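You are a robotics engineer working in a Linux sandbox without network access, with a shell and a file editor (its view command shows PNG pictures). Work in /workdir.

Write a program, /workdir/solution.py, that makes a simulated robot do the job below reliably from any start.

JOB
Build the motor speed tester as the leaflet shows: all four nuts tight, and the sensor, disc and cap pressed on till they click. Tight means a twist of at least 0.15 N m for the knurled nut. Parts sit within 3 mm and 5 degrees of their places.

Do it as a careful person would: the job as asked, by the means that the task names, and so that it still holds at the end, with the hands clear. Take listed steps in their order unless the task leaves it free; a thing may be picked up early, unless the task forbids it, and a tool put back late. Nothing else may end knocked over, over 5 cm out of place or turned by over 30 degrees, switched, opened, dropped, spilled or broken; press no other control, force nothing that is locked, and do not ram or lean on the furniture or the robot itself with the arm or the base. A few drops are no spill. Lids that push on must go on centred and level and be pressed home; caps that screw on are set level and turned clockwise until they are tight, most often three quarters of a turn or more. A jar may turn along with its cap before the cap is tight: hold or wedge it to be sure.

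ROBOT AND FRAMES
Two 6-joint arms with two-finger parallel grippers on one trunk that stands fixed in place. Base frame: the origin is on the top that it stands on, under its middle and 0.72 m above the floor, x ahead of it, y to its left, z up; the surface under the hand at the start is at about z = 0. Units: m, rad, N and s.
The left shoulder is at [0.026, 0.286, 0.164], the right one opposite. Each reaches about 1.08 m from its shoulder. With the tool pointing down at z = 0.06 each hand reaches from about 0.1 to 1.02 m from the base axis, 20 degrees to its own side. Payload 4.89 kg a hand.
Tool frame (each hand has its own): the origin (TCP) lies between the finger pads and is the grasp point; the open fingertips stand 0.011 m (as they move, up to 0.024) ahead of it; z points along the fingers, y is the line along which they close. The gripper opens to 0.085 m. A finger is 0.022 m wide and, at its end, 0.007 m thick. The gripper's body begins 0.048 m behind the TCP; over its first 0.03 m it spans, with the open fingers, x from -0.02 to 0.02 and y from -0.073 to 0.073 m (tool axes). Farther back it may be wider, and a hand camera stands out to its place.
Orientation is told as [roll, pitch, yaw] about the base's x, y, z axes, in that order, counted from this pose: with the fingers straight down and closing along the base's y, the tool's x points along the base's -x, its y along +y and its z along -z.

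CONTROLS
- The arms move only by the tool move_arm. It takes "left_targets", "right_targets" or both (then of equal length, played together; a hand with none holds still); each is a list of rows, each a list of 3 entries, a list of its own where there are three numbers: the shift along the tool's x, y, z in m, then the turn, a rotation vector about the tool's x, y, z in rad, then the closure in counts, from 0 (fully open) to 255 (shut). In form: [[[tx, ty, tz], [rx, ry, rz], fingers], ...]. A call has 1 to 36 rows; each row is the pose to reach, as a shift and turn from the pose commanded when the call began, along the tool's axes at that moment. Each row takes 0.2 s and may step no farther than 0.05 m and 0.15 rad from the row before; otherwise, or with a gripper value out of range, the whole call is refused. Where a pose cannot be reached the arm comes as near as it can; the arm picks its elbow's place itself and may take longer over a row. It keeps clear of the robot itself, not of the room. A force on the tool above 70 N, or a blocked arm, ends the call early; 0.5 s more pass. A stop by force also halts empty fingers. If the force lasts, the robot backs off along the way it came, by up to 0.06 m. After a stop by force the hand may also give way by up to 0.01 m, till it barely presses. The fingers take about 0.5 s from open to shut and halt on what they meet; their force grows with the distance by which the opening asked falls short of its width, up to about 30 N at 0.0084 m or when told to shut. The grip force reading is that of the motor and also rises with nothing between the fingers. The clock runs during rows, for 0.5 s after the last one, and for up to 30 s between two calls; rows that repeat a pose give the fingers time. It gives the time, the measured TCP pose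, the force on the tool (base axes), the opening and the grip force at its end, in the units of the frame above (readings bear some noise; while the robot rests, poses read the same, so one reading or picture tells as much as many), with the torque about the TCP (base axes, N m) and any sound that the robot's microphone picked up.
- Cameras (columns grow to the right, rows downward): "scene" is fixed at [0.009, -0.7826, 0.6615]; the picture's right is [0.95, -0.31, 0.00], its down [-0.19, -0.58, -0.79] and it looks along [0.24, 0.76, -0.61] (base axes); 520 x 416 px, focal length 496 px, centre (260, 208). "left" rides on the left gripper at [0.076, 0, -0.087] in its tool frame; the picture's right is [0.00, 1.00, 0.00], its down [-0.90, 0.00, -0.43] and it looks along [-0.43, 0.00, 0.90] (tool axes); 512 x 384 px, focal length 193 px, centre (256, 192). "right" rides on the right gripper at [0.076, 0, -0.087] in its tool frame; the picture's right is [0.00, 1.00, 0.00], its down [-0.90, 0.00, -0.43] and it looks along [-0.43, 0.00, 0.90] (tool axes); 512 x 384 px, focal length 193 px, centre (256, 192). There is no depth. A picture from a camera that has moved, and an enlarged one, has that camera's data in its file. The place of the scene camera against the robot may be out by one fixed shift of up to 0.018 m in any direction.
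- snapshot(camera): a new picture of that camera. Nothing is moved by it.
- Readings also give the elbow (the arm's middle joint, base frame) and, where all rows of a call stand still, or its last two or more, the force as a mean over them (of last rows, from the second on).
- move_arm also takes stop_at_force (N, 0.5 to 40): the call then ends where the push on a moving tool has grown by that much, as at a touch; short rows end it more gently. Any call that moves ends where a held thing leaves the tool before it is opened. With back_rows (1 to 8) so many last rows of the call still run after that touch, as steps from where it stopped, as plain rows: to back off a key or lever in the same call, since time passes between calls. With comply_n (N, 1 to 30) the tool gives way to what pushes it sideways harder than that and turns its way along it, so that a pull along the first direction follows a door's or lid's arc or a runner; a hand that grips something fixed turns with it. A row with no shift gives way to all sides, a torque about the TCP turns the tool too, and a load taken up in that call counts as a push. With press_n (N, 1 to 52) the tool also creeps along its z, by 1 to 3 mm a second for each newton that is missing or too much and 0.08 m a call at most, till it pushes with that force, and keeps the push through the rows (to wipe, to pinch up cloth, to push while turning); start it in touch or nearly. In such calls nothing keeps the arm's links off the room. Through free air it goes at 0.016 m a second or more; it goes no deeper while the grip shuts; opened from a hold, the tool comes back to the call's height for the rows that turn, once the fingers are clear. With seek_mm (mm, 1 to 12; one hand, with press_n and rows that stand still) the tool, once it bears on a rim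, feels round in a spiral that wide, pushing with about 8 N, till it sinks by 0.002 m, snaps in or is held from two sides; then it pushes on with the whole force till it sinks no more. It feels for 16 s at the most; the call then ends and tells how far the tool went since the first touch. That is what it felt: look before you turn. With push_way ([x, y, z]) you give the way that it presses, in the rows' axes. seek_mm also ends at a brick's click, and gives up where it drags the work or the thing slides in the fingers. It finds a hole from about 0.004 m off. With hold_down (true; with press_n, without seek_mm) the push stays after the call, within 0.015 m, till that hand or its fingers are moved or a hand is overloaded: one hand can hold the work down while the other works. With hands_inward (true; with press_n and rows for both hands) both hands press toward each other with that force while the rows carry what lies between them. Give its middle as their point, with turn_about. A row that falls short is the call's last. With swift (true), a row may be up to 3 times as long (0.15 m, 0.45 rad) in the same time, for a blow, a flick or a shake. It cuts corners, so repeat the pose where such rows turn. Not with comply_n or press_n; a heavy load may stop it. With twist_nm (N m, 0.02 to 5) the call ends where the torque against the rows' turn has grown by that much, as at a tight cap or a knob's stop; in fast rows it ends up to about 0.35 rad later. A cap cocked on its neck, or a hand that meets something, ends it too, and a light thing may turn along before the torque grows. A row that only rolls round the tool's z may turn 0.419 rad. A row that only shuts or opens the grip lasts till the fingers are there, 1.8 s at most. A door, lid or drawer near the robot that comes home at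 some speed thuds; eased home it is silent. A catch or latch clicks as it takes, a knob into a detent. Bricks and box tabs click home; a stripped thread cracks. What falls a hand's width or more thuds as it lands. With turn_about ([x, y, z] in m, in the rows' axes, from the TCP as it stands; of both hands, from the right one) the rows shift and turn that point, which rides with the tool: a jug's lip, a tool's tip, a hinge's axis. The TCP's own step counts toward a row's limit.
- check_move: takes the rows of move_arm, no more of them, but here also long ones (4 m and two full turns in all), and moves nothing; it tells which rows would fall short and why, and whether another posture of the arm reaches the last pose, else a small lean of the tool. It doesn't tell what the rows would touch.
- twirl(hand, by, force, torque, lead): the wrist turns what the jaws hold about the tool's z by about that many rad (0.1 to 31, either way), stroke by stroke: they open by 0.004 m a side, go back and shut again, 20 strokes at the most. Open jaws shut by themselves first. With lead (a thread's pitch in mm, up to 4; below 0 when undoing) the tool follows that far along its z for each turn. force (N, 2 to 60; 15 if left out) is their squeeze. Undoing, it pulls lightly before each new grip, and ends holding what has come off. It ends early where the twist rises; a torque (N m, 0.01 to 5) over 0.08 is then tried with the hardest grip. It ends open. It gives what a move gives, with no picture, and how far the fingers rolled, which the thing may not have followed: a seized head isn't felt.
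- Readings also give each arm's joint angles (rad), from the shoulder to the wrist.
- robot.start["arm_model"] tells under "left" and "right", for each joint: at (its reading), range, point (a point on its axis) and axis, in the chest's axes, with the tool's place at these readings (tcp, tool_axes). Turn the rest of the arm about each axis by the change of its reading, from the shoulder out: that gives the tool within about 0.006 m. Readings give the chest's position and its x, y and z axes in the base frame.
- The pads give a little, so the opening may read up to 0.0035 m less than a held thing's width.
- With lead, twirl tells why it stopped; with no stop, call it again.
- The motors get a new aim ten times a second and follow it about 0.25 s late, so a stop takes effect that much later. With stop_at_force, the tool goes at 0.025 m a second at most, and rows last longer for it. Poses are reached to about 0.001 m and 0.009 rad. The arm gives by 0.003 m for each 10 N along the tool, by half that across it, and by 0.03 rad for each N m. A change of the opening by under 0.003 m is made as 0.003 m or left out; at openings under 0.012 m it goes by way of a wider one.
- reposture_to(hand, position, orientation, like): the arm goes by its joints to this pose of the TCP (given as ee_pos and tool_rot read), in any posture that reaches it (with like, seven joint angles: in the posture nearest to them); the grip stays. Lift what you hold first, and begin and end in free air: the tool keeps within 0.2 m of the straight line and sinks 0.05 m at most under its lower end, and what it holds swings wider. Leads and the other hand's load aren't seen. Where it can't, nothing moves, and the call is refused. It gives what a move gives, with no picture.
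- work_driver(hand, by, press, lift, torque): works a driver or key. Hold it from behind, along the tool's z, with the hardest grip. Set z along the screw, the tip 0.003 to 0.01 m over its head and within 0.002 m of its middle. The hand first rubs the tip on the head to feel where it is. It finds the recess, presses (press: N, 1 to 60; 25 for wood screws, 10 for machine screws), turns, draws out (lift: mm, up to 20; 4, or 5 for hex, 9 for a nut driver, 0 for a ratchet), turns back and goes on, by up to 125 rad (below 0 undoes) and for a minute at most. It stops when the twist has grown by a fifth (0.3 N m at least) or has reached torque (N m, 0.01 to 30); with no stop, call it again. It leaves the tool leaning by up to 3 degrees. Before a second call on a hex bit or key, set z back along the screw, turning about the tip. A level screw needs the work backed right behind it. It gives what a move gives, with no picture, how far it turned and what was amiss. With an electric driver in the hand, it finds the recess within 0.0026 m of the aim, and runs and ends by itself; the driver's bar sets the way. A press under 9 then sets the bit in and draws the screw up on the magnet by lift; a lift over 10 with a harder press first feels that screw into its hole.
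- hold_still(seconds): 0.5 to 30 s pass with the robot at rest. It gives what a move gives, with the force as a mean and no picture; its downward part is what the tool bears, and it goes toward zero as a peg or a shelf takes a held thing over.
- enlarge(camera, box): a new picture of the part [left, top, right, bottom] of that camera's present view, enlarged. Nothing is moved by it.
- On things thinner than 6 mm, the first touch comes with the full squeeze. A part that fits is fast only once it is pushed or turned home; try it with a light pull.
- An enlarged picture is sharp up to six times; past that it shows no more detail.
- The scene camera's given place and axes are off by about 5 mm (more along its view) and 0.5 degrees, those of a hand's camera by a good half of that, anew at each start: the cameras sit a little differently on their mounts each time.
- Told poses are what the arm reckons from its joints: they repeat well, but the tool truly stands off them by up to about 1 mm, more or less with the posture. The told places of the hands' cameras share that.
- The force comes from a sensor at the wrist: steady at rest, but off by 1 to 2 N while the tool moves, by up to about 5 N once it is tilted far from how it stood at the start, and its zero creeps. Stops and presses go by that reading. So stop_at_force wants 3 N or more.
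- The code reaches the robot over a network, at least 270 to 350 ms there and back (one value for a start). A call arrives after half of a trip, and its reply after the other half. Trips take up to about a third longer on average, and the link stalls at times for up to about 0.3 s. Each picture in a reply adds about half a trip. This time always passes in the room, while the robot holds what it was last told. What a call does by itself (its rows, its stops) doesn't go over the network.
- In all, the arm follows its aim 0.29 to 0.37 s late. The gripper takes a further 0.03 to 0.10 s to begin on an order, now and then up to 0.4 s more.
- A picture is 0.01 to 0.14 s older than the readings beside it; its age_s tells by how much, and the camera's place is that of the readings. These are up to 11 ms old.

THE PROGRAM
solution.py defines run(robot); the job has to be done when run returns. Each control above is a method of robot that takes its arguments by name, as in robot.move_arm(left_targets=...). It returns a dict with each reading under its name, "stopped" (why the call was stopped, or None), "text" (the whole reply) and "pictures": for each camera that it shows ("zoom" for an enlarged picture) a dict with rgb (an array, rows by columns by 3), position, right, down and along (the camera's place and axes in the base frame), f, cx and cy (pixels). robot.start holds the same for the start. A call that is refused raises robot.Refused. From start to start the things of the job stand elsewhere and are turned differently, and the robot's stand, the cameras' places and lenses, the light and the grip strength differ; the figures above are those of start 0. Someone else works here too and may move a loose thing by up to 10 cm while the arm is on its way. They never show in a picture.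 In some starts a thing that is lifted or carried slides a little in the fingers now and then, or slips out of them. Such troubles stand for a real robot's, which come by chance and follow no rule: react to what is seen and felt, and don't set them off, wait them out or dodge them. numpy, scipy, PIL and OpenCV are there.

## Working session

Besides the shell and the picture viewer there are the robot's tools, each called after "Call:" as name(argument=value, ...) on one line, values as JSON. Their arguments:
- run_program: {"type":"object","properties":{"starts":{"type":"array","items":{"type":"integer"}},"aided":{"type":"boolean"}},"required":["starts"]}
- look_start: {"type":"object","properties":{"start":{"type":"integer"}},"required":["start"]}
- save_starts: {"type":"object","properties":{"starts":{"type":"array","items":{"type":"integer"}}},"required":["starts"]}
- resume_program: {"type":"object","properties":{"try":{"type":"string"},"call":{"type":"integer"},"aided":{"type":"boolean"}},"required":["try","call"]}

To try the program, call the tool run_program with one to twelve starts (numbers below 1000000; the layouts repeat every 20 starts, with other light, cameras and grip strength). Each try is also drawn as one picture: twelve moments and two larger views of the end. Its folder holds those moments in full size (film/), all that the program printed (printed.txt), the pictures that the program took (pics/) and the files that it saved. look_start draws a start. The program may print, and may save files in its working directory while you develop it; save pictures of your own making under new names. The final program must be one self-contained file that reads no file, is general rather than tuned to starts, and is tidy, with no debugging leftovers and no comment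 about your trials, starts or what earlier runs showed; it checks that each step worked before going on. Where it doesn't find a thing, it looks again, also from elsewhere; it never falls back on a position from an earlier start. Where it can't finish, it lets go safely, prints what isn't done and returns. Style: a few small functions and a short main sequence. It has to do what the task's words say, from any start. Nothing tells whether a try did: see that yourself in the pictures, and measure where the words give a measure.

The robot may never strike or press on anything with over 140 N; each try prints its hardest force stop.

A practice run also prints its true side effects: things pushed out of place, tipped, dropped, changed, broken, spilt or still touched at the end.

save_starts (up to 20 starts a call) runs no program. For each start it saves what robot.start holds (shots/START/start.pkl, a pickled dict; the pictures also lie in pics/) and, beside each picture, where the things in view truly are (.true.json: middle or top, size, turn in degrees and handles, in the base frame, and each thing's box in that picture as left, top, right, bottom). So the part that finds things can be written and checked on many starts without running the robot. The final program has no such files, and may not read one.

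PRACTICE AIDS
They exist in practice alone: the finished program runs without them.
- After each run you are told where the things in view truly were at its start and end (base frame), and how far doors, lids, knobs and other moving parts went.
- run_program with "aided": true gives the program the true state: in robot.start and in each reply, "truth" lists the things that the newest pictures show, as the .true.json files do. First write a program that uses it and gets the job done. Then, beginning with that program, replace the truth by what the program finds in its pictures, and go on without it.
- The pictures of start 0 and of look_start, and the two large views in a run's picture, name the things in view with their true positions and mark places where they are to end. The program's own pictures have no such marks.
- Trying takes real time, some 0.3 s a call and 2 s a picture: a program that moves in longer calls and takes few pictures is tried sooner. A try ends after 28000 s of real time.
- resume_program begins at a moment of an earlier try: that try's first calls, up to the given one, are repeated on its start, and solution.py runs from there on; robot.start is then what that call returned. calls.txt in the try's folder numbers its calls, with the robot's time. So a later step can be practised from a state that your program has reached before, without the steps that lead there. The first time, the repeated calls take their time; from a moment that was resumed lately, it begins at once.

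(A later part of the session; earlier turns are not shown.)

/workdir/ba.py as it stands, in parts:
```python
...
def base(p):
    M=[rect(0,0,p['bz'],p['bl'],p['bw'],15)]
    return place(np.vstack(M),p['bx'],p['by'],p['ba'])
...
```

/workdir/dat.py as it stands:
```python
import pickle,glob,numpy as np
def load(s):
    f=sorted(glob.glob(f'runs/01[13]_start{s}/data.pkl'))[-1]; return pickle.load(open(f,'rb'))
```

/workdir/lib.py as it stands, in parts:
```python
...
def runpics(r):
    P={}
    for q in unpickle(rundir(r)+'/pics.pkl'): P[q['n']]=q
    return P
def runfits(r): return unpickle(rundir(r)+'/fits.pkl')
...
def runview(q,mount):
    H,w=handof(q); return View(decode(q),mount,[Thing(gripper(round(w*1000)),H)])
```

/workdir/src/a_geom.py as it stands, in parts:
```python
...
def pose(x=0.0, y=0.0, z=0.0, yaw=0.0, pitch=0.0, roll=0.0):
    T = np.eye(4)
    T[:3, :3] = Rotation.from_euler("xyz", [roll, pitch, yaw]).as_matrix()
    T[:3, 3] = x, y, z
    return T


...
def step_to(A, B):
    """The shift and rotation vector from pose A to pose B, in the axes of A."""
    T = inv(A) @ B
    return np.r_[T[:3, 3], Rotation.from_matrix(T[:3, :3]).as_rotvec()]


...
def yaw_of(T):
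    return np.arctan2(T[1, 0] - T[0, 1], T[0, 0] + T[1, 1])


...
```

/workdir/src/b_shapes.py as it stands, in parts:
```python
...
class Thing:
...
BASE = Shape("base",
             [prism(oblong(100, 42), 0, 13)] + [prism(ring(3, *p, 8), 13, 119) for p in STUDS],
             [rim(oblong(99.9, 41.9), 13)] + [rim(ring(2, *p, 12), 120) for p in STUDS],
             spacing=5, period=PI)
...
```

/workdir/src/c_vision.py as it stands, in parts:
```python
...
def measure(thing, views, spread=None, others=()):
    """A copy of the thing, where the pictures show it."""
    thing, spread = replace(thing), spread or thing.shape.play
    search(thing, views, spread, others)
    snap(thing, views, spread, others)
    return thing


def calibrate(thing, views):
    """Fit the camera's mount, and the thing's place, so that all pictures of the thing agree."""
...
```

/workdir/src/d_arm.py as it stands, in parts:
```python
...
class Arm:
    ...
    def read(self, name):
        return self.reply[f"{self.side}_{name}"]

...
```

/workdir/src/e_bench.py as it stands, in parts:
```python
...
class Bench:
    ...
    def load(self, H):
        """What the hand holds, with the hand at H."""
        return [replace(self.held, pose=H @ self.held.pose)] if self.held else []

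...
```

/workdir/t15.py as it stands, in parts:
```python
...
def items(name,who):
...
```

```bash
cd /workdir && cat src/f_work.py dev.py lib.py see.py lg.py
```

```text
# ---------------------------------------------------------------- taking hold

@dataclass
class Grip:
    """The hand's pose in a part's own axes, the width between the pads and the opening before."""
    pose: np.ndarray
    width: float
    opening: float


HOLDS = {  # where the fingertips meet, and the widths at even turns round the part
    POST: ((0, 0, 0.068), [0.015] * 4),
    PLATE: ((0, 0, 0.001), [0.058] * 2),
    NUT: ((0, 0, 0.003), [0.022] * 24),
    MOTOR: ((0, -0.001, 0.091), [0.008, 0.010] * 2),
    SENSOR: ((0, 0, 0.009), [0.028, 0.022] * 2),
    DISC: ((0, 0, 0.0055), [0.025] * 24),
    CAP: ((0, 0, 0.003), [0.026] * 24),
}


def grips(shape, lean=0.0):
    tips, widths = HOLDS[shape]
    for (k, width), room in product(enumerate(widths), (0.014, 0.008)):
        held = pose(*tips, 2 * PI * k / len(widths), lean) @ pose(z=tip_length(width))
        yield Grip(raised(held, 0.011 * np.sin(lean)), width, width + room)


def strain(bench, H, opening, but=None):
    """How awkward a pose of the hand is; infinite where it can't be taken."""
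    if not all(bench.arm.reaches(H @ pose(z=back)) for back in (0, 0.06, 0.12)):
        return np.inf
    room = gap([Thing(gripper(round(1000 * opening)), H)], bench.things(but))
    if room < 0.001:
        return np.inf
    return 0.01 / room + 0.1 * bench.arm.posture(H)[1] ** 2


def clutter(view, H, opening):
    """How much there is to be seen where the fingers would come down."""
    edges = np.linalg.norm(edge_field(view.tone), axis=2)
    ys = opening / 2 + np.arange(0.001, 0.017, 0.001)
    spots = np.array(list(product(np.arange(-0.013, 0.014, 0.001), np.r_[-ys, ys], [-0.02])))
    return lookup(edges, view.pixels(moved(H, spots))[None]).mean()


def choose_grip(bench, part, seats):
    """The easiest way to take the part, and the seat that is easiest to put it on so."""
    options = [(strain(bench, part.pose @ grip.pose, grip.opening, part)
                + 8 * clutter(bench.view, part.pose @ grip.pose, grip.opening)
                + 0.006 / (grip.opening - grip.width), grip) for grip in grips(part.shape)]
    for cost, grip in sorted(options, key=lambda option: option[0]):
        strains = [strain(bench, seat @ grip.pose, grip.width + 0.008) for seat in seats]
        if cost + min(strains) < np.inf:
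            return grip, int(np.argmin(strains))
    return None, None


def pick(bench, part, grip):
    arm = bench.arm
    arm.opening = grip.opening
    bench.go(part.pose @ grip.pose @ pose(z=0.12))
    arm.straight(part.pose @ grip.pose @ pose(z=0.045))
    seen = measure(part, [bench.look(part)], (0.003, 0.003, 0, 0, 0, part.shape.play[5] / 4),
                   bench.things(but=part))
    if seen.score < 0.4:
        raise Failed(f"the {part.shape.name} is no longer there")
    H = seen.pose @ grip.pose
    arm.straight(H @ pose(z=0.035))
    if not arm.straight(H, stop_at_force=6):
        raise Failed("something is in the fingers' way")
    arm.set_fingers(0)
    if abs(arm.read("opening") - grip.width) > 0.003:
        raise Failed(f"the fingers did not close on the {part.shape.name}")
    bench.loose.remove(part)
    bench.held = Thing(part.shape, inv(grip.pose), pivot=grip.pose)
    arm.straight(H @ pose(z=0.025), stop_at_force=15)
    arm.straight(H @ pose(z=0.08))


def measure_held(bench):
    """See how the part sits in the fingers."""
    hand = bench.arm.hand
    part = bench.load(hand)[0]
    spread = (0.003, 0.0005, 0.003, 0, 0.05, min(0.03, part.shape.period))
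    seen = measure(part, [bench.look(part)], spread)
    return seen


def let_go(bench, opening):
    bench.arm.set_fingers(opening)
    part, bench.held = bench.load(bench.arm.hand)[0], None
    return part


# ---------------------------------------------------------------- building

@dataclass
class Step:
    """A part, the part that takes it, its seat there, and how deep it goes in."""
    shape: Shape
    host: Shape
    seat: np.ndarray
    depth: float
    ways_round: int


STEPS = ([Step(POST, BASE, pose(x / 1000, y / 1000, 0.012), 0.108, 4) for x, y in STUDS]
         + [Step(PLATE, BASE, pose(z=0.102), 0.018, 2)]
         + [Step(NUT, BASE, pose(x / 1000, y / 1000, 0.110), 0.010, 24) for x, y in STUDS]
         + [Step(MOTOR, PLATE, pose(z=-0.063), 0.078, 1),
            Step(SENSOR, PLATE, pose(-0.039, 0, 0.001), 0.007, 2),
            Step(DISC, MOTOR, pose(z=0.088), 0.030, 1),
            Step(CAP, MOTOR, pose(z=0.106), 0.012, 24)])


def fit(bench, step):
    arm = bench.arm
    host = next(thing for thing in bench.tester if thing.shape is step.host)
    bench.inspect(host, (0.003, 0.003, 0, 0, 0, 0.03))
    seats = [host.pose @ step.seat @ pose(yaw=2 * PI * k / step.ways_round)
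             for k in range(step.ways_round)]
    part = bench.find(step.shape)
    grip, k = choose_grip(bench, part, seats)
    if grip is None:
        raise Failed(f"the {part.shape.name} can't be taken")
    pick(bench, part, grip)
    H = seats[k] @ grip.pose
    bench.go(raised(H, step.depth + 0.03))
    bench.look()
    measure_held(bench)
    arm.straight(raised(H, step.depth + 0.005))
    arm.straight(raised(H, -0.004), stop_at_force=6)
    bench.robot.note("LEFT", step.shape.name, (1000 * step_to(H, arm.hand)).round(1))
    if step.shape in (SENSOR, DISC, CAP):
        arm.follow([arm.aim] * 4, press_n=35)
        bench.robot.note("PRESSED", step.shape.name, (1000 * step_to(H, arm.hand)).round(1))
    if step.shape is NUT:
        for _ in range(4):
            arm.reply = bench.robot.twirl(hand=arm.side, by=31, torque=0.25, lead=1.0)
            arm.aim = arm.hand
            bench.robot.note("TWIRLED", (1000 * step_to(H, arm.hand)).round(1))
            if arm.reply["stopped"]:
                break
    part = let_go(bench, grip.width + 0.008)
    bench.tester.append(Thing(step.shape, seats[k]))
    arm.straight(raised(arm.aim, 0.05))


def run(robot):
    bench = Bench(robot)
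    bench.idle.stand_aside()
    bench.take_stock()
    for step in STEPS:
        try:
            fit(bench, step)
        except Failed as trouble:
            print(step.shape.name, trouble)
            if bench.held or step.shape is not CAP:
                break
    bench.look()


# ---------------------------------------------------------------- development only
import pickle as _pk, time as _time, traceback as _tb, sys as _sys
_R=[None]
def _fmt(x):
    if isinstance(x,Thing):
        P=x.pose; return f"<{x.shape.name} {(P[:3,3]*1000).round(1).tolist()} yaw{np.degrees(yaw_of(P)):.1f} tilt{np.degrees(tilt_of(P)):.1f} s{x.score:.2f}>"
    if isinstance(x,np.ndarray): return str(x.round(4).tolist())
    return str(x)
class _Logged:
    def __init__(s, robot):
        s._r=robot; s.start=robot.start; s.Refused=robot.Refused; s._n=0; s._f=open('log.txt','w'); s.truth=robot.start.get('truth'); s.last=None
    def note(s,*a):
        print('##',*map(_fmt,a),file=s._f,flush=True)
    def __getattr__(s,name):
        fn=getattr(s._r,name)
        def call(**kw):
            s._n+=1
            short={k:(f'{len(v)} rows last {np.round(v[-1][0],4).tolist()} {np.round(v[-1][1],3).tolist()} {v[-1][2]}' if k.endswith('targets') else v) for k,v in kw.items()}
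            st=[f.name for f in _tb.extract_stack()[:-1] if f.name not in('w','run','call','follow','<module>','<listcomp>') and 'solution' in f.filename]
            print(f'[{s._n}] {name} {short} <{"/".join(st[-3:])}> cpu={_time.process_time():.0f}',file=s._f)
            try: r=fn(**kw)
            except Exception as e:
                print('   EXC',e,file=s._f,flush=True); raise
            side=next((k[:-8] for k in kw if k.endswith('_targets')),kw.get('hand'))
            skip=('joint angles','elbow','chest')+(('left_' if side=='right' else 'right_',) if side else ())
            if name not in('snapshot','enlarge'): print('    '+' | '.join(l for l in r['text'].split('\n') if l and not any(k in l for k in skip)).replace(f'{side}_',''),file=s._f,flush=True)
            for k,p in r.get('pictures',{}).items():
                q={a:b for a,b in p.items()}; q['rgb']=cv2.imencode('.jpg',p['rgb'][...,::-1],[1,97])[1]; q['n']=s._n; q['kind']=k; q['truth']=r.get('truth'); q['hand']=s.last
                with open('pics.pkl','ab') as f: _pk.dump(q,f)
            if 'left_ee_pos' in r: s.last={k:v for k,v in r.items() if k.startswith(('left_','right_'))}
            if r.get('truth'): s.truth=r['truth']
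            return r
        return call
_vinit=View.__init__
def _vi(s,picture,mount,cover=()):
    _vinit(s,picture,mount,cover); s.n=_R[0]._n if _R[0] else 0
View.__init__=_vi
_measure=measure
def measure(thing,views,spread=None,others=()):
    r=_measure(thing,views,spread,others)
    if thing.shape is not LEAFLET:
        d=step_to(thing.pose@thing.pivot,r.pose@thing.pivot)
        _R[0].note('M',_sys._getframe(1).f_code.co_name,[v.n for v in views],r,'d',(d[:3]*1000).round(1),np.degrees(d[3:]).round(1))
        with open('fits.pkl','ab') as f: _pk.dump(dict(who=_sys._getframe(1).f_code.co_name,n=[v.n for v in views],name=thing.shape.name,before=thing.pose,pose=r.pose,pivot=thing.pivot,score=r.score,mount=views[0].mount.copy(),spread=spread,others=[(o.shape.name,o.pose) for o in others]),f)
    return r
_cal=calibrate
def calibrate(thing,views):
    _cal(thing,views); _R[0].note('CAL',thing,(views[0].mount*1000).round(1))
_km=key_merits
def key_merits(thing,views):
    r=_km(thing,views); _R[0].note('KEY',thing.shape.name,np.sort(r[1])[::-1][:3].round(2)); return r
def _finit(s,*a):
    Exception.__init__(s,*a); _R[0].note('FAILED',*a)
Failed.__init__=_finit
_run=run
def run(robot):
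    _R[0]=_Logged(robot); _run(_R[0])
import glob
for _f in sorted(glob.glob('/workdir/src/[a-y]_*.py')): exec(compile(open(_f).read(),_f,'exec'))
from dat import load
import pickle,time,sys
np.set_printoptions(precision=4,suppress=True,linewidth=170)
def hand_of(pic):
    C=np.eye(4); C[:3]=np.transpose([pic[k] for k in("right","down","along","position")])
    M=np.eye(4); a=np.arctan2(.43,.9); M[:3]=np.array([[0,1,0],[np.cos(a),0,np.sin(a)],[np.sin(a),0,-np.cos(a)],[-.076,0,.087]]).T
    return C@inv(M)
def mkview(pic,mount=None,w=85): return View(pic,np.zeros(6) if mount is None else mount,[Thing(gripper(w),hand_of(pic))])
NAMES={'steel base':BASE,'top plate':PLATE,'square post':POST,'test motor':MOTOR,'speed sensor':SENSOR,'striped disc':DISC,'shaft cap':CAP,'knurled nut':NUT}
def show(view,things,scale=1):
    im=np.uint8(view.colour[...,::-1]).copy(); im[view.clear<.5]=im[view.clear<.5]//2+np.uint8([60,0,0])
    im=cv2.resize(im,None,fx=scale,fy=scale)
    for t in things:
        vis=view.visible(t)
        for (u,v),s in zip(view.pixels(moved(t.pose,t.shape.edges)),vis):
            if s: cv2.circle(im,(int(u*scale*8-4),int(v*scale*8-4)),8,(0,0,255),-1,cv2.LINE_AA,3)
    return im
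def tile(ims,n,name='pics/g.png'):
    H=max(i.shape[0] for i in ims);W=max(i.shape[1] for i in ims); ims=[np.pad(i,((0,H-i.shape[0]),(0,W-i.shape[1]),(0,0))) for i in ims]
    while len(ims)%n: ims.append(ims[0]*0)
    cv2.imwrite(name,np.vstack([np.hstack(ims[i:i+n]) for i in range(0,len(ims),n)]))
class FakeRobot:
    def __init__(s,n): s.start=pickle.load(open(f'/workdir/shots/{n%20}/start.pkl','rb'))
def armview(pic,mount,arm,w=85):
    H=hand_of(pic); v=View(pic,mount); v.mask([Thing(gripper(w),H)]+(arm.body(H) if arm.posture(H) else [])); return v
SH={s.name:s for s in list(globals().values()) if isinstance(s,Shape)}
def unpickle(f):
    out=[]
    try:
        with open(f,'rb') as h:
            while True: out.append(pickle.load(h))
    except (EOFError,FileNotFoundError): return out
def rundir(r): return sorted(glob.glob(f'/workdir/runs/*{r}') or glob.glob(f'/workdir/runs/*_start{r}'))[-1]
def runpics(r):
    P={}
    for q in unpickle(rundir(r)+'/pics.pkl'): P[q['n']]=q
    return P
def runfits(r): return unpickle(rundir(r)+'/fits.pkl')
def decode(q): return dict(q,rgb=cv2.imdecode(q['rgb'],1)[...,::-1].copy())
def handof(q):
    h=q['hand']; side=min(('left','right'),key=lambda s:np.linalg.norm(np.subtract(h[s+'_ee_pos'],q['position'])))
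    return pose(*h[side+'_ee_pos'],*h[side+'_tool_rot'][::-1]),h[side+'_opening']
def runview(q,mount):
    H,w=handof(q); return View(decode(q),mount,[Thing(gripper(round(w*1000)),H)])
# see.py run ncols n n n ...  (n followed by r = raw)
from lib import *
r=sys.argv[1]; P=runpics(r); F=runfits(r); ims=[]
for a in sys.argv[3:]:
    n=int(a.rstrip('r')); fs=[f for f in F if n in f['n']] if a[-1]!='r' else []
    v=runview(P[n],fs[0]['mount'] if fs else np.zeros(6)); im=decode(P[n])['rgb'][...,::-1].copy()
    for f in fs:
        t=Thing(SH[f['name']],f['pose']); vis=v.visible(t,[Thing(SH[o],p) for o,p in f['others'] if o in SH])
        for (x,y),s in zip(v.pixels(moved(t.pose,t.shape.edges)),vis):
            if s: cv2.circle(im,(int(x*8-4),int(y*8-4)),8,(0,0,255) if t.shape is not CAP else (0,255,0),-1,cv2.LINE_AA,3)
    cv2.putText(im,a,(3,14),0,.5,(0,255,255)); ims.append(im)
tile(ims,int(sys.argv[2]))
# lg.py run from to : compact log
import sys,re,glob
d=sorted(glob.glob(f'/workdir/runs/*{sys.argv[1]}') or glob.glob(f'/workdir/runs/*_start{sys.argv[1]}'))[-1]
a,b=int(sys.argv[2]),int(sys.argv[3]); n=0
for l in open(d+'/log.txt'):
    m=re.match(r'\[(\d+)\]',l)
    if m: n=int(m[1])
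    if a<=n<=b:
        l=re.sub(r"\| (right|left) joints allow[^|]*",'',l.rstrip()); l=re.sub(r" cpu=\d+|'(right|left)_targets': |move_arm |ee_pos: |tool_|wrist_|; the commanded pose now lies on the row's line, as far along as the tool got| \((right|left) hand\)|'",'',l)
        l=l.replace('the force on the tool changed by as much as was asked','TOUCH').replace(', ',',').replace(' | ','|').replace('[0.','[.').replace(',0.',',.').replace('-0.','-.')  if not l.startswith('##') else l
        print(l[:420])
```

View /workdir/start0/pics/000_scene.png

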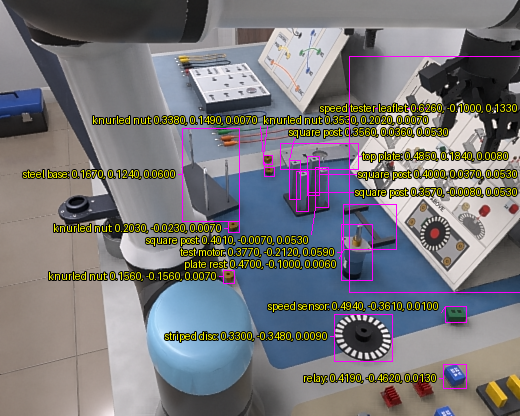

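```bash
cd /workdir && ls runs runs/015_start7 pics && cat tab2.py && grep '^##' runs/015_start7/log.txt | cut -c1-200
```

```text
pics:
fit_b.png
fit_d.png
fit_n.png
fit_p.png
fit_q.png
fit_s.png
g.png
m0.png
m12.png
m16.png
m4.png
m8.png

runs:
002_start1
003_start7
004_start7
005_start7
006_start1
007_start27
007_start7
008_start2
009_start7
011_start40
011_start41
011_start42
011_start43
011_start44
011_start45
011_start46
011_start47
011_start48
011_start49
012_start41
012_start45
012_start48
013_start41
013_start45
013_start46
013_start48
013_start50
013_start51
013_start52
013_start53
013_start54
013_start55
013_start56
013_start57
014_start27
014_start7
015_start13
015_start7
016_start7

runs/015_start7:
calls.txt
film
film.png
fits.pkl
log.txt
pics
pics.pkl
printed.txt
solution.py
from lib import *
import json,os
def truth(l):
    T=[]
    for s in (l,l+20):
        for f in glob.glob(f'shots/{s}/pics/*.true.json'):
            for t in json.load(open(f))['things']:
                if not any(u['name']==t['name'] and np.linalg.norm(np.subtract(u['centre'],t['centre']))<0.01 for u in T): T.append(t)
    if l<18:
        for t in load(40+l)['truth']:
            if t['name'] in NAMES and sum(u['name']==t['name'] for u in T)<(4 if t['name'] in('square post','knurled nut') else 1) and not any(u['name']==t['name'] and np.linalg.norm(np.subtract(u['centre'],t['centre']))<0.01 for u in T): T.append(t)
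    return T
if __name__=='__main__':
  for l in range(20):
    T=truth(l); yc=.5 if l in(1,5,6,10,12,14,19) else -.1
    ax=np.array([.06,.42 if yc>0 else -.42]); out=[]
    for t in T:
        if t['name'] not in NAMES: continue
        P=pose(*t['centre'][:2],0,np.radians(t['yaw']))
        pts=moved(P,[(x/1000,y/1000,0) for x,y in STUDS])[:,:2] if t['name']=='steel base' else P[None,:2,3]
        r=np.hypot(*(pts-ax).T); r2=np.hypot(*(pts-ax*[1,-1]).T).min()
        b=np.degrees(np.arctan2(*(P[:2,3]-ax)[::-1]))
        if t['name']=='steel base': out.insert(0,f"BASE({t['centre'][0]},{t['centre'][1]},{t['yaw']:.0f}) r{r.min():.2f}-{r.max():.2f}")
        elif r.min()<.26 or r.max()>.75: out.append(f"{t['name'].split()[-1]} r{r.min():.3f}@{b:.0f} y{t['yaw']:.0f}")
        if r2<.25 and t['foot_top_z'][1]>.05: out.append(f"IDLE {t['name']} {r2:.2f}")
    print(l,yc,sum(t['name'] in NAMES for t in T),' | '.join(out))
  print({(t['name'],t['foot_top_z'][1]) for l in range(20) for t in truth(l) if t['name'] not in NAMES})
## M inspect [16] <base [360.9, -122.1, 2.2] yaw88.3 tilt0.0 s0.89> d [-1.1, 1.1, 2.2] [0.0, 0.0, -0.7]
## M calibrate [18] <base [360.4, -121.8, 2.3] yaw88.3 tilt0.2 s0.95> d [0.3, 0.5, 2.3] [0.2, -0.1, 0.0]
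## M calibrate [20] <base [361.8, -122.9, 2.3] yaw88.3 tilt0.1 s0.95> d [-0.8, -0.9, 2.3] [0.1, -0.0, 0.0]
## M calibrate [22] <base [360.9, -122.0, 1.9] yaw88.3 tilt0.2 s0.97> d [0.1, 0.0, 1.9] [0.2, -0.0, 0.1]
## M calibrate [24] <base [360.3, -123.4, 1.9] yaw88.3 tilt0.3 s0.97> d [-1.3, 0.6, 1.9] [0.3, 0.1, 0.0]
## CAL <base [361.3, -122.9, 0.0] yaw88.0 tilt0.0 s0.89> [0.2, -1.5, 1.6, -1.7, -5.4, 4.0]
## M inspect [26] <base [361.3, -122.7, 0.0] yaw87.9 tilt0.0 s0.97> d [0.2, -0.1, 0.0] [0.0, 0.0, -0.1]
## M inspect [28] <post [346.9, 68.2, 8.0] yaw55.4 tilt0.0 s1.00> d [-1.3, 1.3, 0.0] [0.0, 0.0, -1.8]
## M pick [31] <post [346.9, 68.5, 8.0] yaw55.5 tilt0.0 s1.00> d [0.3, 0.1, 0.0] [0.0, 0.0, 0.0]
## M measure_held [39] <post [388.9, -203.9, 146.6] yaw87.7 tilt1.4 s0.98> d [3.6, -0.3, -3.5] [-0.0, -1.3, -0.3]
## LEFT post [0.7, 0.4, 93.7, -0.0, 5.0, 1.0]
## M inspect [45] <base [361.4, -122.7, 0.0] yaw88.0 tilt0.0 s0.97> d [0.1, -0.1, 0.0] [0.0, 0.0, 0.0]
## M inspect [47] <post [310.9, 92.9, 8.0] yaw55.2 tilt0.0 s1.00> d [0.1, 0.9, 0.0] [0.0, 0.0, -2.0]
## M pick [50] <post [310.6, 92.4, 8.0] yaw55.3 tilt0.0 s1.00> d [-0.6, -0.0, 0.0] [0.0, 0.0, 0.1]
## M measure_held [58] <post [342.2, -202.3, 144.9] yaw-2.1 tilt2.9 s1.00> d [4.2, -0.3, -4.9] [-0.0, -2.8, -0.2]
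## LEFT post [0.2, -0.0, 94.9, 3.0, -2.0, 2.5]
## M inspect [64] <base [361.2, -122.9, 0.0] yaw88.0 tilt0.0 s0.93> d [-0.2, 0.2, 0.0] [0.0, 0.0, 0.0]
## M inspect [66] <post [372.2, 104.2, 8.0] yaw55.8 tilt0.0 s1.00> d [-1.3, -0.6, 0.0] [0.0, 0.0, -1.5]
## M pick [69] <post [372.0, 104.7, 8.0] yaw55.8 tilt0.0 s1.00> d [0.3, 0.5, 0.0] [0.0, 0.0, 0.0]
## M measure_held [77] <post [394.3, -44.4, 145.0] yaw87.7 tilt1.0 s0.96> d [3.7, -0.2, -4.4] [-0.0, -1.1, -0.4]
## LEFT post [0.4, 0.3, 94.3, 5.0, 0.0, 0.5]
## M inspect [83] <base [361.5, -122.7, 0.0] yaw88.0 tilt0.0 s0.94> d [0.2, -0.3, 0.0] [0.0, 0.0, 0.0]
## M inspect [85] <post [335.7, 128.6, 8.0] yaw55.8 tilt0.0 s1.00> d [-0.5, -0.7, 0.0] [0.0, 0.0, -1.5]
## M pick [88] <post [335.6, 129.3, 8.0] yaw55.9 tilt0.0 s1.00> d [0.6, 0.5, 0.0] [0.0, 0.0, 0.1]
## M measure_held [96] <post [344.2, -41.6, 145.1] yaw87.4 tilt0.7 s0.96> d [3.6, 0.0, -4.3] [-0.0, -0.6, -0.4]
## LEFT post [0.3, -0.5, 94.4, 3.0, 2.0, 4.1]
## M inspect [102] <base [361.3, -122.7, 0.0] yaw88.0 tilt0.0 s0.87> d [-0.0, 0.2, 0.0] [0.0, 0.0, -0.0]
## M inspect [104] <top plate [248.1, -72.4, -0.5] yaw89.2 tilt0.1 s1.00> d [0.6, -0.0, -0.5] [0.0, 0.1, 0.4]
## KEY top plate [0.94, -0.0]
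## M pick [107] <top plate [248.5, -72.5, -0.5] yaw89.2 tilt0.1 s1.00> d [-0.1, -0.5, -0.0] [0.0, 0.0, -0.0]
## M measure_held [115] <top plate [362.1, -123.2, 149.3] yaw88.1 tilt0.3 s1.00> d [-0.2, -0.1, -0.6] [-0.0, -0.1, -0.2]
## LEFT top plate [-0.2, -0.4, 1.8, 3.0, -2.0, 3.7]
## M inspect [121] <base [361.2, -122.9, 0.0] yaw88.0 tilt0.0 s0.81> d [-0.3, 0.1, 0.0] [0.0, 0.0, 0.0]
## M inspect [123] <nut [472.2, 25.8, 0.0] yaw0.0 tilt0.0 s1.00> d [0.2, 0.8, 0.0] [0.0, 0.0, 0.0]
## M pick [126] <nut [472.0, 26.1, 0.0] yaw0.0 tilt0.0 s1.00> d [-0.2, 0.2, 0.0] [0.0, 0.0, 0.0]
## M measure_held [134] <nut [384.1, -203.6, 149.0] yaw12.8 tilt0.8 s0.98> d [1.3, -0.2, -0.3] [0.0, -0.5, -0.0]
## LEFT nut [0.3, 0.8, 7.7, 5.0, -0.0, -2.8]
## TWIRLED [1.0, 0.9, 3.9, -20.6, 14.2, -2621.7]
## TWIRLED [1.1, 0.8, 0.6, -9.4, 14.3, -2619.7]
## TWIRLED [0.5, 0.4, -1.2, 4.3, 13.3, 424.2]
## M inspect [143] <base [361.4, -123.2, 0.0] yaw88.0 tilt0.0 s0.85> d [-0.2, -0.1, 0.0] [0.0, 0.0, -0.0]
## M inspect [145] <nut [206.1, 142.5, 0.0] yaw0.0 tilt0.0 s1.00> d [0.1, -0.5, 0.0] [0.0, 0.0, 0.0]
## M pick [148] <nut [206.2, 142.4, 0.0] yaw0.0 tilt0.0 s1.00> d [0.1, -0.1, 0.0] [0.0, 0.0, 0.0]
## M measure_held [156] <nut [333.9, -202.7, 148.2] yaw-47.3 tilt0.1 s1.00> d [1.0, -0.4, -1.1] [0.0, 0.1, -0.0]
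## LEFT nut [-0.4, 0.5, 8.1, 2.0, -2.0, 3.7]
## TWIRLED [-0.3, 0.7, 5.1, -9.2, -2.4, -2621.3]
## TWIRLED [-0.8, 1.0, 3.2, -28.7, 7.8, -2624.3]
## TWIRLED [-1.7, 1.5, 2.0, 1.2, 11.8, 487.7]
## M inspect [165] <base [359.7, -123.6, 0.0] yaw87.2 tilt0.0 s0.87> d [-0.4, 1.6, 0.0] [0.0, 0.0, -0.7]
## M inspect [167] <nut [209.3, 66.1, 0.0] yaw0.0 tilt0.0 s1.00> d [-0.7, 1.1, 0.0] [0.0, 0.0, 0.0]
## M pick [170] <nut [209.6, 66.1, 0.0] yaw0.0 tilt0.0 s1.00> d [0.3, -0.1, 0.0] [0.0, 0.0, 0.0]
## M measure_held [178] <nut [389.7, -44.6, 149.6] yaw-32.7 tilt0.1 s0.98> d [1.4, -0.4, -0.7] [-0.0, 0.1, -0.0]
## LEFT nut [-0.5, 0.6, 7.6, -2.0, -3.0, 2.9]
## TWIRLED [0.7, -0.0, 4.4, -19.1, 7.0, -2451.0]
## TWIRLED [1.7, 0.4, 1.3, -11.4, 12.5, -2449.0]
## TWIRLED [1.4, 0.2, 0.9, 8.5, 6.2, 857.9]
## M inspect [187] <base [360.4, -123.3, 0.0] yaw86.9 tilt0.0 s0.92> d [0.3, -0.6, 0.0] [0.0, 0.0, -0.3]
## M inspect [189] <nut [513.3, 169.3, 0.0] yaw0.0 tilt0.0 s0.81> d [1.3, 0.3, 0.0] [0.0, 0.0, 0.0]
## M pick [192] <nut [513.1, 169.7, 0.0] yaw0.0 tilt0.0 s1.00> d [-0.2, 0.5, 0.0] [0.0, 0.0, 0.0]
## M measure_held [200] <nut [340.0, -43.6, 147.7] yaw71.9 tilt0.2 s1.00> d [0.1, -0.6, -0.6] [-0.0, 0.1, 0.0]
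## LEFT nut [0.1, 0.1, 7.5, 6.0, -4.0, -0.5]
## TWIRLED [-0.4, 0.5, 5.0, -18.2, -10.5, -2784.4]
## TWIRLED [-0.3, 1.2, 1.9, -27.3, 8.0, -2784.5]
## TWIRLED [-0.8, 1.2, 1.2, 1.1, 21.3, -391.5]
## M inspect [209] <top plate [360.2, -123.3, 102.0] yaw87.5 tilt0.0 s0.78> d [-0.7, 1.1, 0.0] [0.0, 0.0, -0.4]
## M inspect [211] <motor [593.9, -377.4, 0.0] yaw99.5 tilt0.0 s0.46> d [1.6, -0.1, 0.0] [0.0, 0.0, 1.3]
## FAILED no motor is to be seen
```

```bash
cd /workdir && python3 - <<'E'
import json,glob
seen=set()
for f in sorted(glob.glob('shots/*/pics/*.true.json')):
    d=json.load(open(f))
    for t in d['things']:
        if t['name'] not in seen:
            seen.add(t['name']); print({k:v for k,v in t.items() if k not in('box',)})
print([k for k in d if k!='things'])
E
ls runs/003_start7/pics | head -50; ls runs/002_start1/pics | head -30
```

```text
{'name': 'steel base', 'centre': [0.167, 0.124, 0.06], 'size': [0.2, 0.084, 0.12], 'yaw': 106.0, 'tilt': 0, 'foot_top_z': [0.0, 0.12]}
{'name': 'square post', 'centre': [0.356, 0.036, 0.053], 'size': [0.015, 0.015, 0.09], 'yaw': -89.0, 'tilt': 0, 'foot_top_z': [0.008, 0.098]}
{'name': 'top plate', 'centre': [0.485, 0.184, 0.008], 'size': [0.188, 0.074, 0.015], 'yaw': -5.0, 'tilt': 0, 'foot_top_z': [0.0, 0.015]}
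{'name': 'test motor', 'centre': [0.377, -0.212, 0.059], 'size': [0.04, 0.058, 0.118], 'yaw': 37.0, 'tilt': 0, 'foot_top_z': [0.0, 0.118]}
{'name': 'speed sensor', 'centre': [0.494, -0.361, 0.01], 'size': [0.022, 0.028, 0.02], 'yaw': -110.0, 'tilt': 0, 'foot_top_z': [0.0, 0.02]}
{'name': 'striped disc', 'centre': [0.33, -0.348, 0.009], 'size': [0.092, 0.092, 0.018], 'yaw': -29.0, 'tilt': 0, 'foot_top_z': [0.0, 0.018]}
{'name': 'knurled nut', 'centre': [0.353, 0.202, 0.007], 'size': [0.022, 0.022, 0.014], 'yaw': 56.0, 'tilt': 0, 'foot_top_z': [0.0, 0.014]}
{'name': 'speed tester leaflet', 'centre': [0.626, -0.1, 0.133], 'size': [0.42, 0.193, 0.265], 'yaw': -90.0, 'tilt': 0, 'foot_top_z': [0.0, 0.265]}
{'name': 'plate rest', 'centre': [0.47, -0.1, 0.006], 'size': [0.122, 0.056, 0.012], 'yaw': -90.0, 'tilt': 0, 'foot_top_z': [0.0, 0.012]}
{'name': 'relay', 'centre': [0.419, -0.462, 0.013], 'size': [0.024, 0.019, 0.025], 'yaw': -90.0, 'tilt': 0, 'foot_top_z': [0.0, 0.025]}
{'name': 'shaft cap', 'centre': [0.387, 0.209, 0.01], 'size': [0.026, 0.026, 0.019], 'yaw': -166.0, 'tilt': 0, 'foot_top_z': [0.0, 0.019]}
{'name': 'control board leaflet', 'centre': [0.626, -0.09, 0.133], 'size': [0.42, 0.193, 0.265], 'yaw': -90.0, 'tilt': 0, 'foot_top_z': [0.0, 0.265]}
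{'name': 'fuse', 'centre': [0.455, 0.092, 0.016], 'size': [0.029, 0.009, 0.028], 'yaw': -90.0, 'tilt': 0, 'foot_top_z': [0.002, 0.03]}
{'name': 'fuse block', 'centre': [0.473, 0.092, 0.005], 'size': [0.048, 0.06, 0.009], 'yaw': -90.0, 'tilt': 0, 'foot_top_z': [0.0, 0.009]}
{'name': 'motor driver', 'centre': [0.367, -0.462, 0.012], 'size': [0.024, 0.022, 0.023], 'yaw': -90.0, 'tilt': 0, 'foot_top_z': [0.0, 0.023]}
{'name': 'orange banana plug', 'centre': [0.279, 0.935, 0.006], 'size': [0.011, 0.011, 0.05], 'yaw': -90.0, 'tilt': 90, 'foot_top_z': [0.0, 0.011]}
{'name': 'peg board', 'centre': [0.4, -0.034, 0.013], 'size': [0.08, 0.08, 0.026], 'yaw': -72.0, 'tilt': 0, 'foot_top_z': [0.0, 0.026]}
['time_s']
000_left.json
000_left.png
000_right.json
000_right.png
000_scene.json
000_scene.png
003_left.json
003_left.png
004_zoom.json
004_zoom.png
005_zoom.json
005_zoom.png
006_zoom.json
006_zoom.png
007_zoom.json
007_zoom.png
000_left.json
000_left.png
000_right.json
000_right.png
000_scene.json
000_scene.png
```

```bash
cd /workdir && ls runs/002_start1/ runs/003_start7 runs/004_start7/pics runs/005_start7/pics | head -90; python3 - <<'E'
import cv2,numpy as np
ims=[cv2.imread(f'/workdir/runs/003_start7/pics/00{k}_zoom.png') for k in (4,5,6,7)]
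print([i.shape for i in ims])
H=max(i.shape[0] for i in ims);W=max(i.shape[1] for i in ims); ims=[np.pad(i,((0,H-i.shape[0]),(0,W-i.shape[1]),(0,0))) for i in ims]
cv2.imwrite('/workdir/pics/g.png',np.vstack([np.hstack(ims[:2]),np.hstack(ims[2:])]))
E
```

```text
runs/002_start1/:
pics

runs/003_start7:
calls.txt
film
film.png
leaf.pkl
leaf.png
leaf0.pkl
leaf0.png
leaf1.pkl
leaf1.png
leaf2.pkl
leaf2.png
leaf3.pkl
leaf3.png
pics
printed.txt
solution.py

runs/004_start7/pics:
000_left.json
000_left.png
000_right.json
000_right.png
000_scene.json
000_scene.png
003_left.json
003_left.png
004_zoom.json
004_zoom.png
005_zoom.json
005_zoom.png
006_zoom.json
006_zoom.png
008_zoom.json
008_zoom.png
009_zoom.json
009_zoom.png
010_zoom.json
010_zoom.png
011_zoom.json
011_zoom.png
012_zoom.json
012_zoom.png
013_zoom.json
013_zoom.png
014_zoom.json
014_zoom.png
015_zoom.json
015_zoom.png
016_zoom.json
016_zoom.png

runs/005_start7/pics:
000_left.json
000_left.png
000_right.json
000_right.png
000_scene.json
000_scene.png
006_left.json
006_left.png
007_zoom.json
007_zoom.png
012_left.json
012_left.png
013_zoom.json
013_zoom.png
018_left.json
018_left.png
019_zoom.json
019_zoom.png
025_left.json
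025_left.png
026_zoom.json
026_zoom.png
031_left.json
031_left.png
032_zoom.json
032_zoom.png
037_left.json
037_left.png
038_zoom.json
038_zoom.png
043_left.json
043_left.png
044_zoom.json
044_zoom.png
[(384, 512, 3), (384, 512, 3), (384, 512, 3), (384, 512, 3)]
```

View /workdir/pics/g.png

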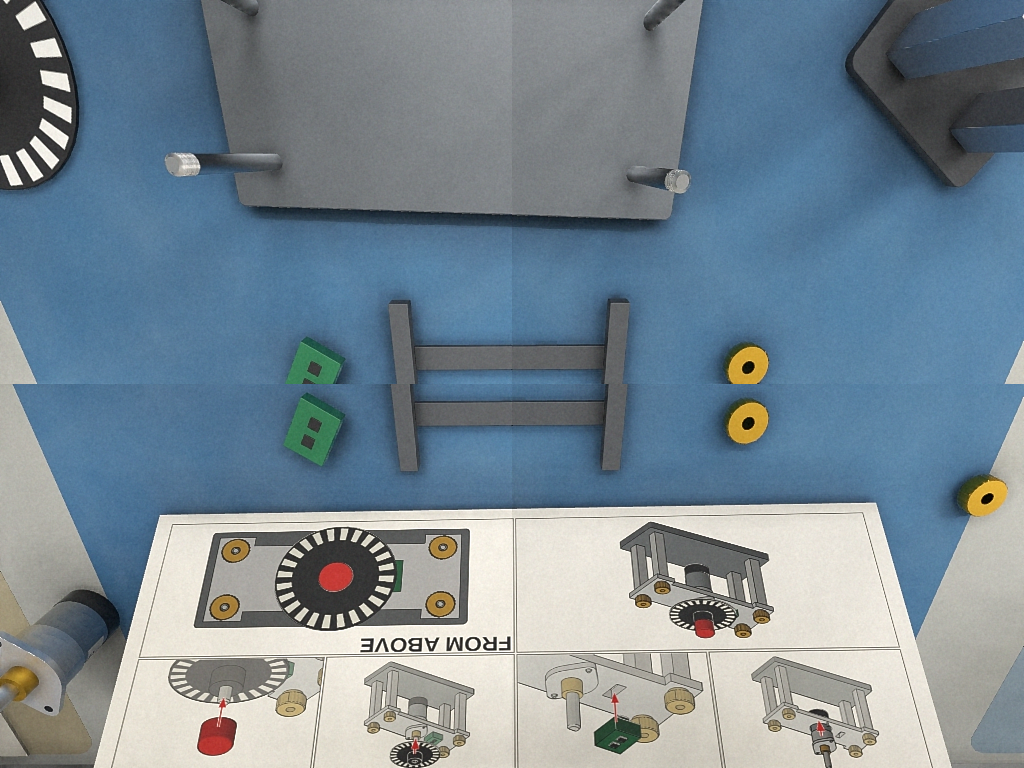

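View /workdir/runs/003_start7/leaf.png

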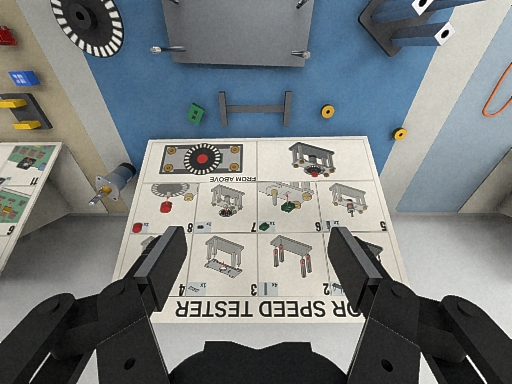

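```bash
cd /workdir && python3 lg.py 015_start7 25 46; python3 lg.py 015_start7 131 143
```

```text
[25] {14 rows last [.0551,-.0542,.0003] [-.0,-.002,1.57] 0} <inspect/go/travel>
    time: 55.8|[.4087,-.0959,.249]|rot: [.004,.0,.522]|force: [-.4,-.6,.0]|torque: [.04,-.07,.01]|opening: 0.0851|grip_force: 0.0 
[26] enlarge {camera: right,box: [164,37,342,189]} <fit/inspect/look>
## M inspect [26] <base [361.3, -122.7, 0.0] yaw87.9 tilt0.0 s0.97> d [0.2, -0.1, 0.0] [0.0, 0.0, -0.1]
[27] {7 rows last [-.088,.1877,.0763] [.002,.0,-.262] 0} <inspect/go/travel>
    time: 58.8|[.3906,.1109,.1724]|rot: [-.004,-.002,.785]|force: [-.5,-1.5,.6]|torque: [.2,-.09,.0]|opening: 0.0851|grip_force: 0.1 
[28] enlarge {camera: right,box: [207,72,307,173]} <find/inspect/look>
## M inspect [28] <post [346.9, 68.2, 8.0] yaw55.4 tilt0.0 s1.00> d [-1.3, 1.3, 0.0] [0.0, 0.0, -1.8]
[29] {14 rows last [.0612,.0008,-.0474] [-.001,.002,1.389] 168} <pick/go/travel>
    time: 63.3|[.3467,.0681,.2202]|rot: [.002,-.002,-.604]|force: [-.3,.0,.1]|torque: [-.01,-.05,.0]|opening: 0.0297|grip_force: 0.1 
[30] {3 rows last [.0,.0,.075] [.001,.001,-.0] 168} <fit/pick/straight>
    time: 64.8|[.3466,.0677,.1446]|rot: [.0,-.002,-.604]|force: [-.8,-.2,.9]|torque: [.02,-.12,.0]|opening: 0.0297|grip_force: 0.0 
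[31] enlarge {camera: right,box: [215,175,301,239]} <fit/pick/look>
## M pick [31] <post [346.9, 68.5, 8.0] yaw55.5 tilt0.0 s1.00> d [0.3, 0.1, 0.0] [0.0, 0.0, 0.0]
[32] {2 rows last [.0002,.0005,.0098] [-.0,.001,-.001] 168} <fit/pick/straight>
    time: 66.8|[.3472,.0686,.135]|rot: [.002,-.002,-.604]|force: [-.8,.1,.4]|torque: [-.02,-.13,.02]|opening: 0.0297|grip_force: 0.1 
[33] {2 rows last [.0001,-.0001,.035] [.001,.001,-.001] 168,stop_at_force: 6} <fit/pick/straight>
    time: 69.3|[.3468,.0685,.0996]|rot: [.0,.007,-.604]|force: [-.1,.0,1.2]|torque: [-.01,-.03,.02]|opening: 0.0297|grip_force: 0.0 
[34] {2 rows last [.0,.0,-.0] [-.0,-.0,.0] 255} <fit/pick/set_fingers>
    time: 70.8|[.3467,.0684,.0998]|rot: [.0,.007,-.604]|force: [.3,-.3,.3]|mean force: [.05,-.17,.81]|torque: [.03,.01,.03]|opening: 0.0147|grip_force: 39.5 
[35] {2 rows last [.0,.0001,-.0252] [.0,-.004,-.001] 255,stop_at_force: 15} <fit/pick/straight>
    time: 73.0|[.3466,.0685,.1257]|rot: [.002,-.002,-.595]|force: [-.4,-.5,-.4]|torque: [.05,-.08,-.01]|opening: 0.0147|grip_force: 39.0 
[36] {3 rows last [-.0001,.0001,-.0548] [.001,.001,.003] 255} <fit/pick/straight>
    time: 74.5|[.3465,.0684,.1806]|rot: [.0,-.002,-.604]|force: [-.4,-.4,-.5]|torque: [.02,-.06,.01]|opening: 0.0147|grip_force: 39.8 
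[37] {10 rows last [-.1846,-.2033,-.0616] [-.0,.001,-.567] 255} <fit/go/travel>
    time: 77.5|[.3831,-.2029,.2421]|rot: [-.005,-.002,-.035]|force: [-.9,-.1,.2]|torque: [.02,-.13,.02]|opening: 0.0147|grip_force: 39.8 
[38] snapshot {camera: right} <fit/look>
[39] enlarge {camera: right,box: [215,215,300,279]} <fit/measure_held/look>
## M measure_held [39] <post [388.9, -203.9, 146.6] yaw87.7 tilt1.4 s0.98> d [3.6, -0.3, -3.5] [-0.0, -1.3, -0.3]
[40] {2 rows last [-.0001,-.0002,.025] [-.002,.001,.0] 255} <fit/straight>
    time: 79.8|[.3839,-.2034,.217]|rot: [.0,.005,-.035]|force: [-.1,-.1,.3]|torque: [.02,-.03,.02]|opening: 0.0147|grip_force: 39.8 
[41] {4 rows last [-.0,-.0001,.117] [-.0,-.002,.0] 255,stop_at_force: 6} <fit/straight>
    time: 81.8|[.3841,-.2032,.1978]|rot: [.0,.005,-.035]|force: [-.5,-.2,-1.1]|torque: [.05,-.05,.0]|opening: 0.0147|grip_force: 39.5|stopped in row 1: TOUCH
## LEFT post [0.7, 0.4, 93.7, -0.0, 5.0, 1.0]
[42] {2 rows last [.0,-.0,-.0] [-.0,-.0,-.0] 186} <fit/let_go/set_fingers>
    time: 83.3|[.3841,-.2032,.1979]|rot: [.0,.007,-.035]|force: [-.3,-.1,-.4]|mean force: [-.28,-.3,-.44]|torque: [.01,-.06,.01]|opening: 0.0231|grip_force: 0.1|heard: thud
[43] {3 rows last [.0003,-.0,-.05] [.0,-.0,-.0] 186} <fit/straight>
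    time: 84.9|[.384,-.2035,.2481]|rot: [.0,.006,-.035]|force: [-.6,-.7,.2]|torque: [.08,-.1,-.01]|opening: 0.0231|grip_force: 0.1 
[44] {7 rows last [-.0205,.1085,-.0011] [.002,-.006,-.559] 186} <inspect/go/travel>
    time: 87.3|[.4078,-.0955,.2492]|rot: [-.003,-.007,.52]|force: [-.1,-.4,.4]|torque: [.04,-.05,.01]|opening: 0.0231|grip_force: 0.0 
[45] enlarge {camera: right,box: [165,36,342,189]} <fit/inspect/look>
## M inspect [45] <base [361.4, -122.7, 0.0] yaw88.0 tilt0.0 s0.97> d [0.1, -0.1, 0.0] [0.0, 0.0, 0.0]
[46] {7 rows last [-.0676,.2267,.076] [-.002,.003,-.263] 186} <inspect/go/travel>
    time: 90.2|[.3531,.1349,.1725]|rot: [.0,.002,.787]|force: [-.2,-.4,.5]|torque: [.05,-.06,.0]|opening: 0.0231|grip_force: 0.2 
[131] {3 rows last [.0002,-.0001,-.0549] [-.001,-.002,-.002] 255} <fit/pick/straight>
    time: 227.0|[.4716,.0257,.1068]|rot: [-.007,-.007,.004]|force: [-.8,-.7,-.7]|torque: [.08,-.11,.03]|opening: 0.0216|grip_force: 39.8 
[132] {9 rows last [.0886,-.2297,-.0696] [-.003,.002,-.225] 255} <fit/go/travel>
    time: 229.8|[.3824,-.2037,.1762]|rot: [-.002,-.006,.224]|force: [-.8,.2,-.3]|torque: [-.02,-.12,.0]|opening: 0.0216|grip_force: 40.5 
[133] snapshot {camera: right} <fit/look>
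[134] enlarge {camera: right,box: [215,202,300,267]} <fit/measure_held/look>
## M measure_held [134] <nut [384.1, -203.6, 149.0] yaw12.8 tilt0.8 s0.98> d [1.3, -0.2, -0.3] [0.0, -0.5, -0.0]
[135] {2 rows last [-.0003,-.0001,.0247] [-.001,.002,-.001] 255} <fit/straight>
    time: 232.1|[.3833,-.2036,.1521]|rot: [.005,.002,.224]|force: [-.7,-.1,-.3]|torque: [.01,-.12,.03]|opening: 0.0216|grip_force: 40.0 
[136] {2 rows last [-.0,-.0001,.0191] [.002,-.001,-.001] 255,stop_at_force: 6} <fit/straight>
    time: 233.7|[.3835,-.2029,.1446]|rot: [.005,.0,.224]|force: [-.7,.0,.6]|torque: [.05,-.14,.02]|opening: 0.0216|grip_force: 39.4|stopped in row 1: TOUCH
## LEFT nut [0.3, 0.8, 7.7, 5.0, -0.0, -2.8]
[137] twirl {hand: right,by: 31,torque: 0.25,lead: 1.0} <fit>
    time: 294.9|[.3842,-.2027,.1408]|rot: [-.014,-.012,-2.395]|force: [-1.1,-.3,.1]|mean force: [-1.03,-.35,.04]|torque: [.02,-.17,.0]|opening: 0.0323|grip_force: 0.1|fingers rolled: 18.326|strokes: 7
## TWIRLED [1.0, 0.9, 3.9, -20.6, 14.2, -2621.7]
[138] twirl {hand: right,by: 31,torque: 0.25,lead: 1.0} <fit>
    time: 354.9|[.3843,-.2027,.1375]|rot: [-.012,-.004,-2.393]|force: [-.1,.1,.1]|mean force: [-.24,.23,-.04]|torque: [-.03,-.02,-.01]|opening: 0.0323|grip_force: 0.1|fingers rolled: 15.708|strokes: 6
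## TWIRLED [1.1, 0.8, 0.6, -9.4, 14.3, -2619.7]
[139] twirl {hand: right,by: 31,torque: 0.25,lead: 1.0} <fit>
    time: 388.4|[.3838,-.2033,.1357]|rot: [.007,.012,.651]|force: [-.3,-.4,.5]|mean force: [-.44,-.11,.29]|torque: [.05,-.06,.01]|opening: 0.0319|grip_force: 0.1|fingers rolled: 3.979|strokes: 4|stopped: the twist at the wrist rose to the torque asked for
## TWIRLED [0.5, 0.4, -1.2, 4.3, 13.3, 424.2]
[140] {2 rows last [-.0,-.0,.0] [-.0,.0,-.0] 165} <fit/let_go/set_fingers>
    time: 389.7|[.3838,-.2033,.1356]|rot: [.007,.012,.651]|force: [-.6,-.1,.4]|mean force: [-.42,-.15,.28]|torque: [.02,-.1,.02]|opening: 0.0293|grip_force: 0.0 
[141] {3 rows last [.0006,.0003,-.05] [-.0,.0,-.0] 165} <fit/straight>
    time: 391.2|[.3836,-.2034,.1858]|rot: [.007,.012,.651]|force: [-.7,-.2,-.6]|torque: [.02,-.1,-.01]|opening: 0.0293|grip_force: 0.0 
[142] {6 rows last [-.0839,.0711,-.0637] [.006,-.012,.127] 165} <inspect/go/travel>
    time: 393.4|[.4086,-.0954,.249]|rot: [.001,.002,.52]|force: [.1,-.2,.4]|torque: [.03,-.01,.02]|opening: 0.0293|grip_force: 0.0 
[143] enlarge {camera: right,box: [164,37,341,189]} <fit/inspect/look>
## M inspect [143] <base [361.4, -123.2, 0.0] yaw88.0 tilt0.0 s0.85> d [-0.2, -0.1, 0.0] [0.0, 0.0, -0.0]
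```

```bash
cd /workdir && cp -r src src_v1 && cat > t20.py <<'E'
# calibrate convergence on logged views
from lib import *
import inspect as I
src=open('src/c_vision.py').read(); a=src.index('def calibrate'); b=src.index('def key_merits')
for r in '015_start7','015_start13':
    P=runpics(r); F=runfits(r)
    ns=[f['n'][0] for f in F if f['who'] in('calibrate','<listcomp>')][:4]
    for k in 200,50,20:
        exec(src[a:b].replace('* 200',f'* {k}'))
        mount=np.zeros(6); views=[runview(P[n],mount) for n in ns]
        f0=F[0]; base=Thing(BASE,pose(*f0['pose'][:2,3],0,yaw_of(f0['pose'])))
        calibrate(base,views)
        res=[(1000*step_to(base.pose,measure(base,[v],(0.002,0.002,0.002,0,0,0.02)).pose))[[0,1,2,5]].round(2).tolist() for v in views]
        print(r,k,(mount*1000).round(1),(base.pose[:2,3]*1000).round(2),round(np.degrees(yaw_of(base.pose)),2),res)
E
python3 t20.py; cat runs/015_start7/printed.txt | head -30; head -5 runs/015_start7/calls.txt
```

```text
015_start7 200 [ 0.2 -1.4  1.4 -1.7 -5.4  4.3] [ 361.27 -122.91] 87.97 [[0.01, 0.12, 0.31, -0.24], [-0.12, 0.33, 0.24, -0.54], [0.07, -0.03, -0.11, 0.02], [-0.08, 0.0, -0.2, 0.02]]
015_start7 50 [ 0.  -1.3  1.4 -1.5 -3.  -0.3] [ 361.25 -122.91] 88.28 [[0.08, 0.17, 0.31, -0.34], [-0.1, 0.29, 0.21, -0.74], [0.08, -0.04, -0.09, -0.08], [-0.1, 0.01, -0.16, -0.15]]
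015_start7 20 [-0.1 -1.2  1.4 -1.1 -2.2 -0.8] [ 361.24 -122.9 ] 88.32 [[0.11, 0.24, 0.36, -0.53], [-0.08, 0.27, 0.24, -0.84], [0.08, -0.04, -0.07, -0.17], [-0.11, 0.02, -0.13, -0.24]]
015_start13 200 [ 0.8  1.2  3.4 -1.8  2.  -4.2] [ 327.53 -114.5 ] 72.5 [[0.01, -0.06, 0.15, 0.14], [0.03, 0.02, -0.05, -0.04], [-0.03, -0.03, 0.04, -0.1], [-0.05, 0.04, -0.18, 0.1]]
015_start13 50 [ 0.9  1.2  3.4 -1.8  0.3 -0.4] [ 327.54 -114.51] 72.27 [[-0.01, -0.07, 0.16, 0.19], [0.03, 0.03, -0.05, -0.17], [-0.03, -0.03, 0.04, -0.09], [-0.05, 0.04, -0.18, 0.04]]
015_start13 20 [ 0.9  1.3  3.4 -1.7  0.3 -0. ] [ 327.54 -114.51] 72.24 [[-0.01, -0.07, 0.17, 0.19], [0.03, 0.03, -0.05, -0.17], [-0.03, -0.03, 0.05, -0.09], [-0.05, 0.03, -0.17, 0.06]]
motor no motor is to be seen
1 2.2 s move_arm
2 7.2 s move_arm
3 8.7 s move_arm
4 9.0 s snapshot
5 11.7 s move_arm
```

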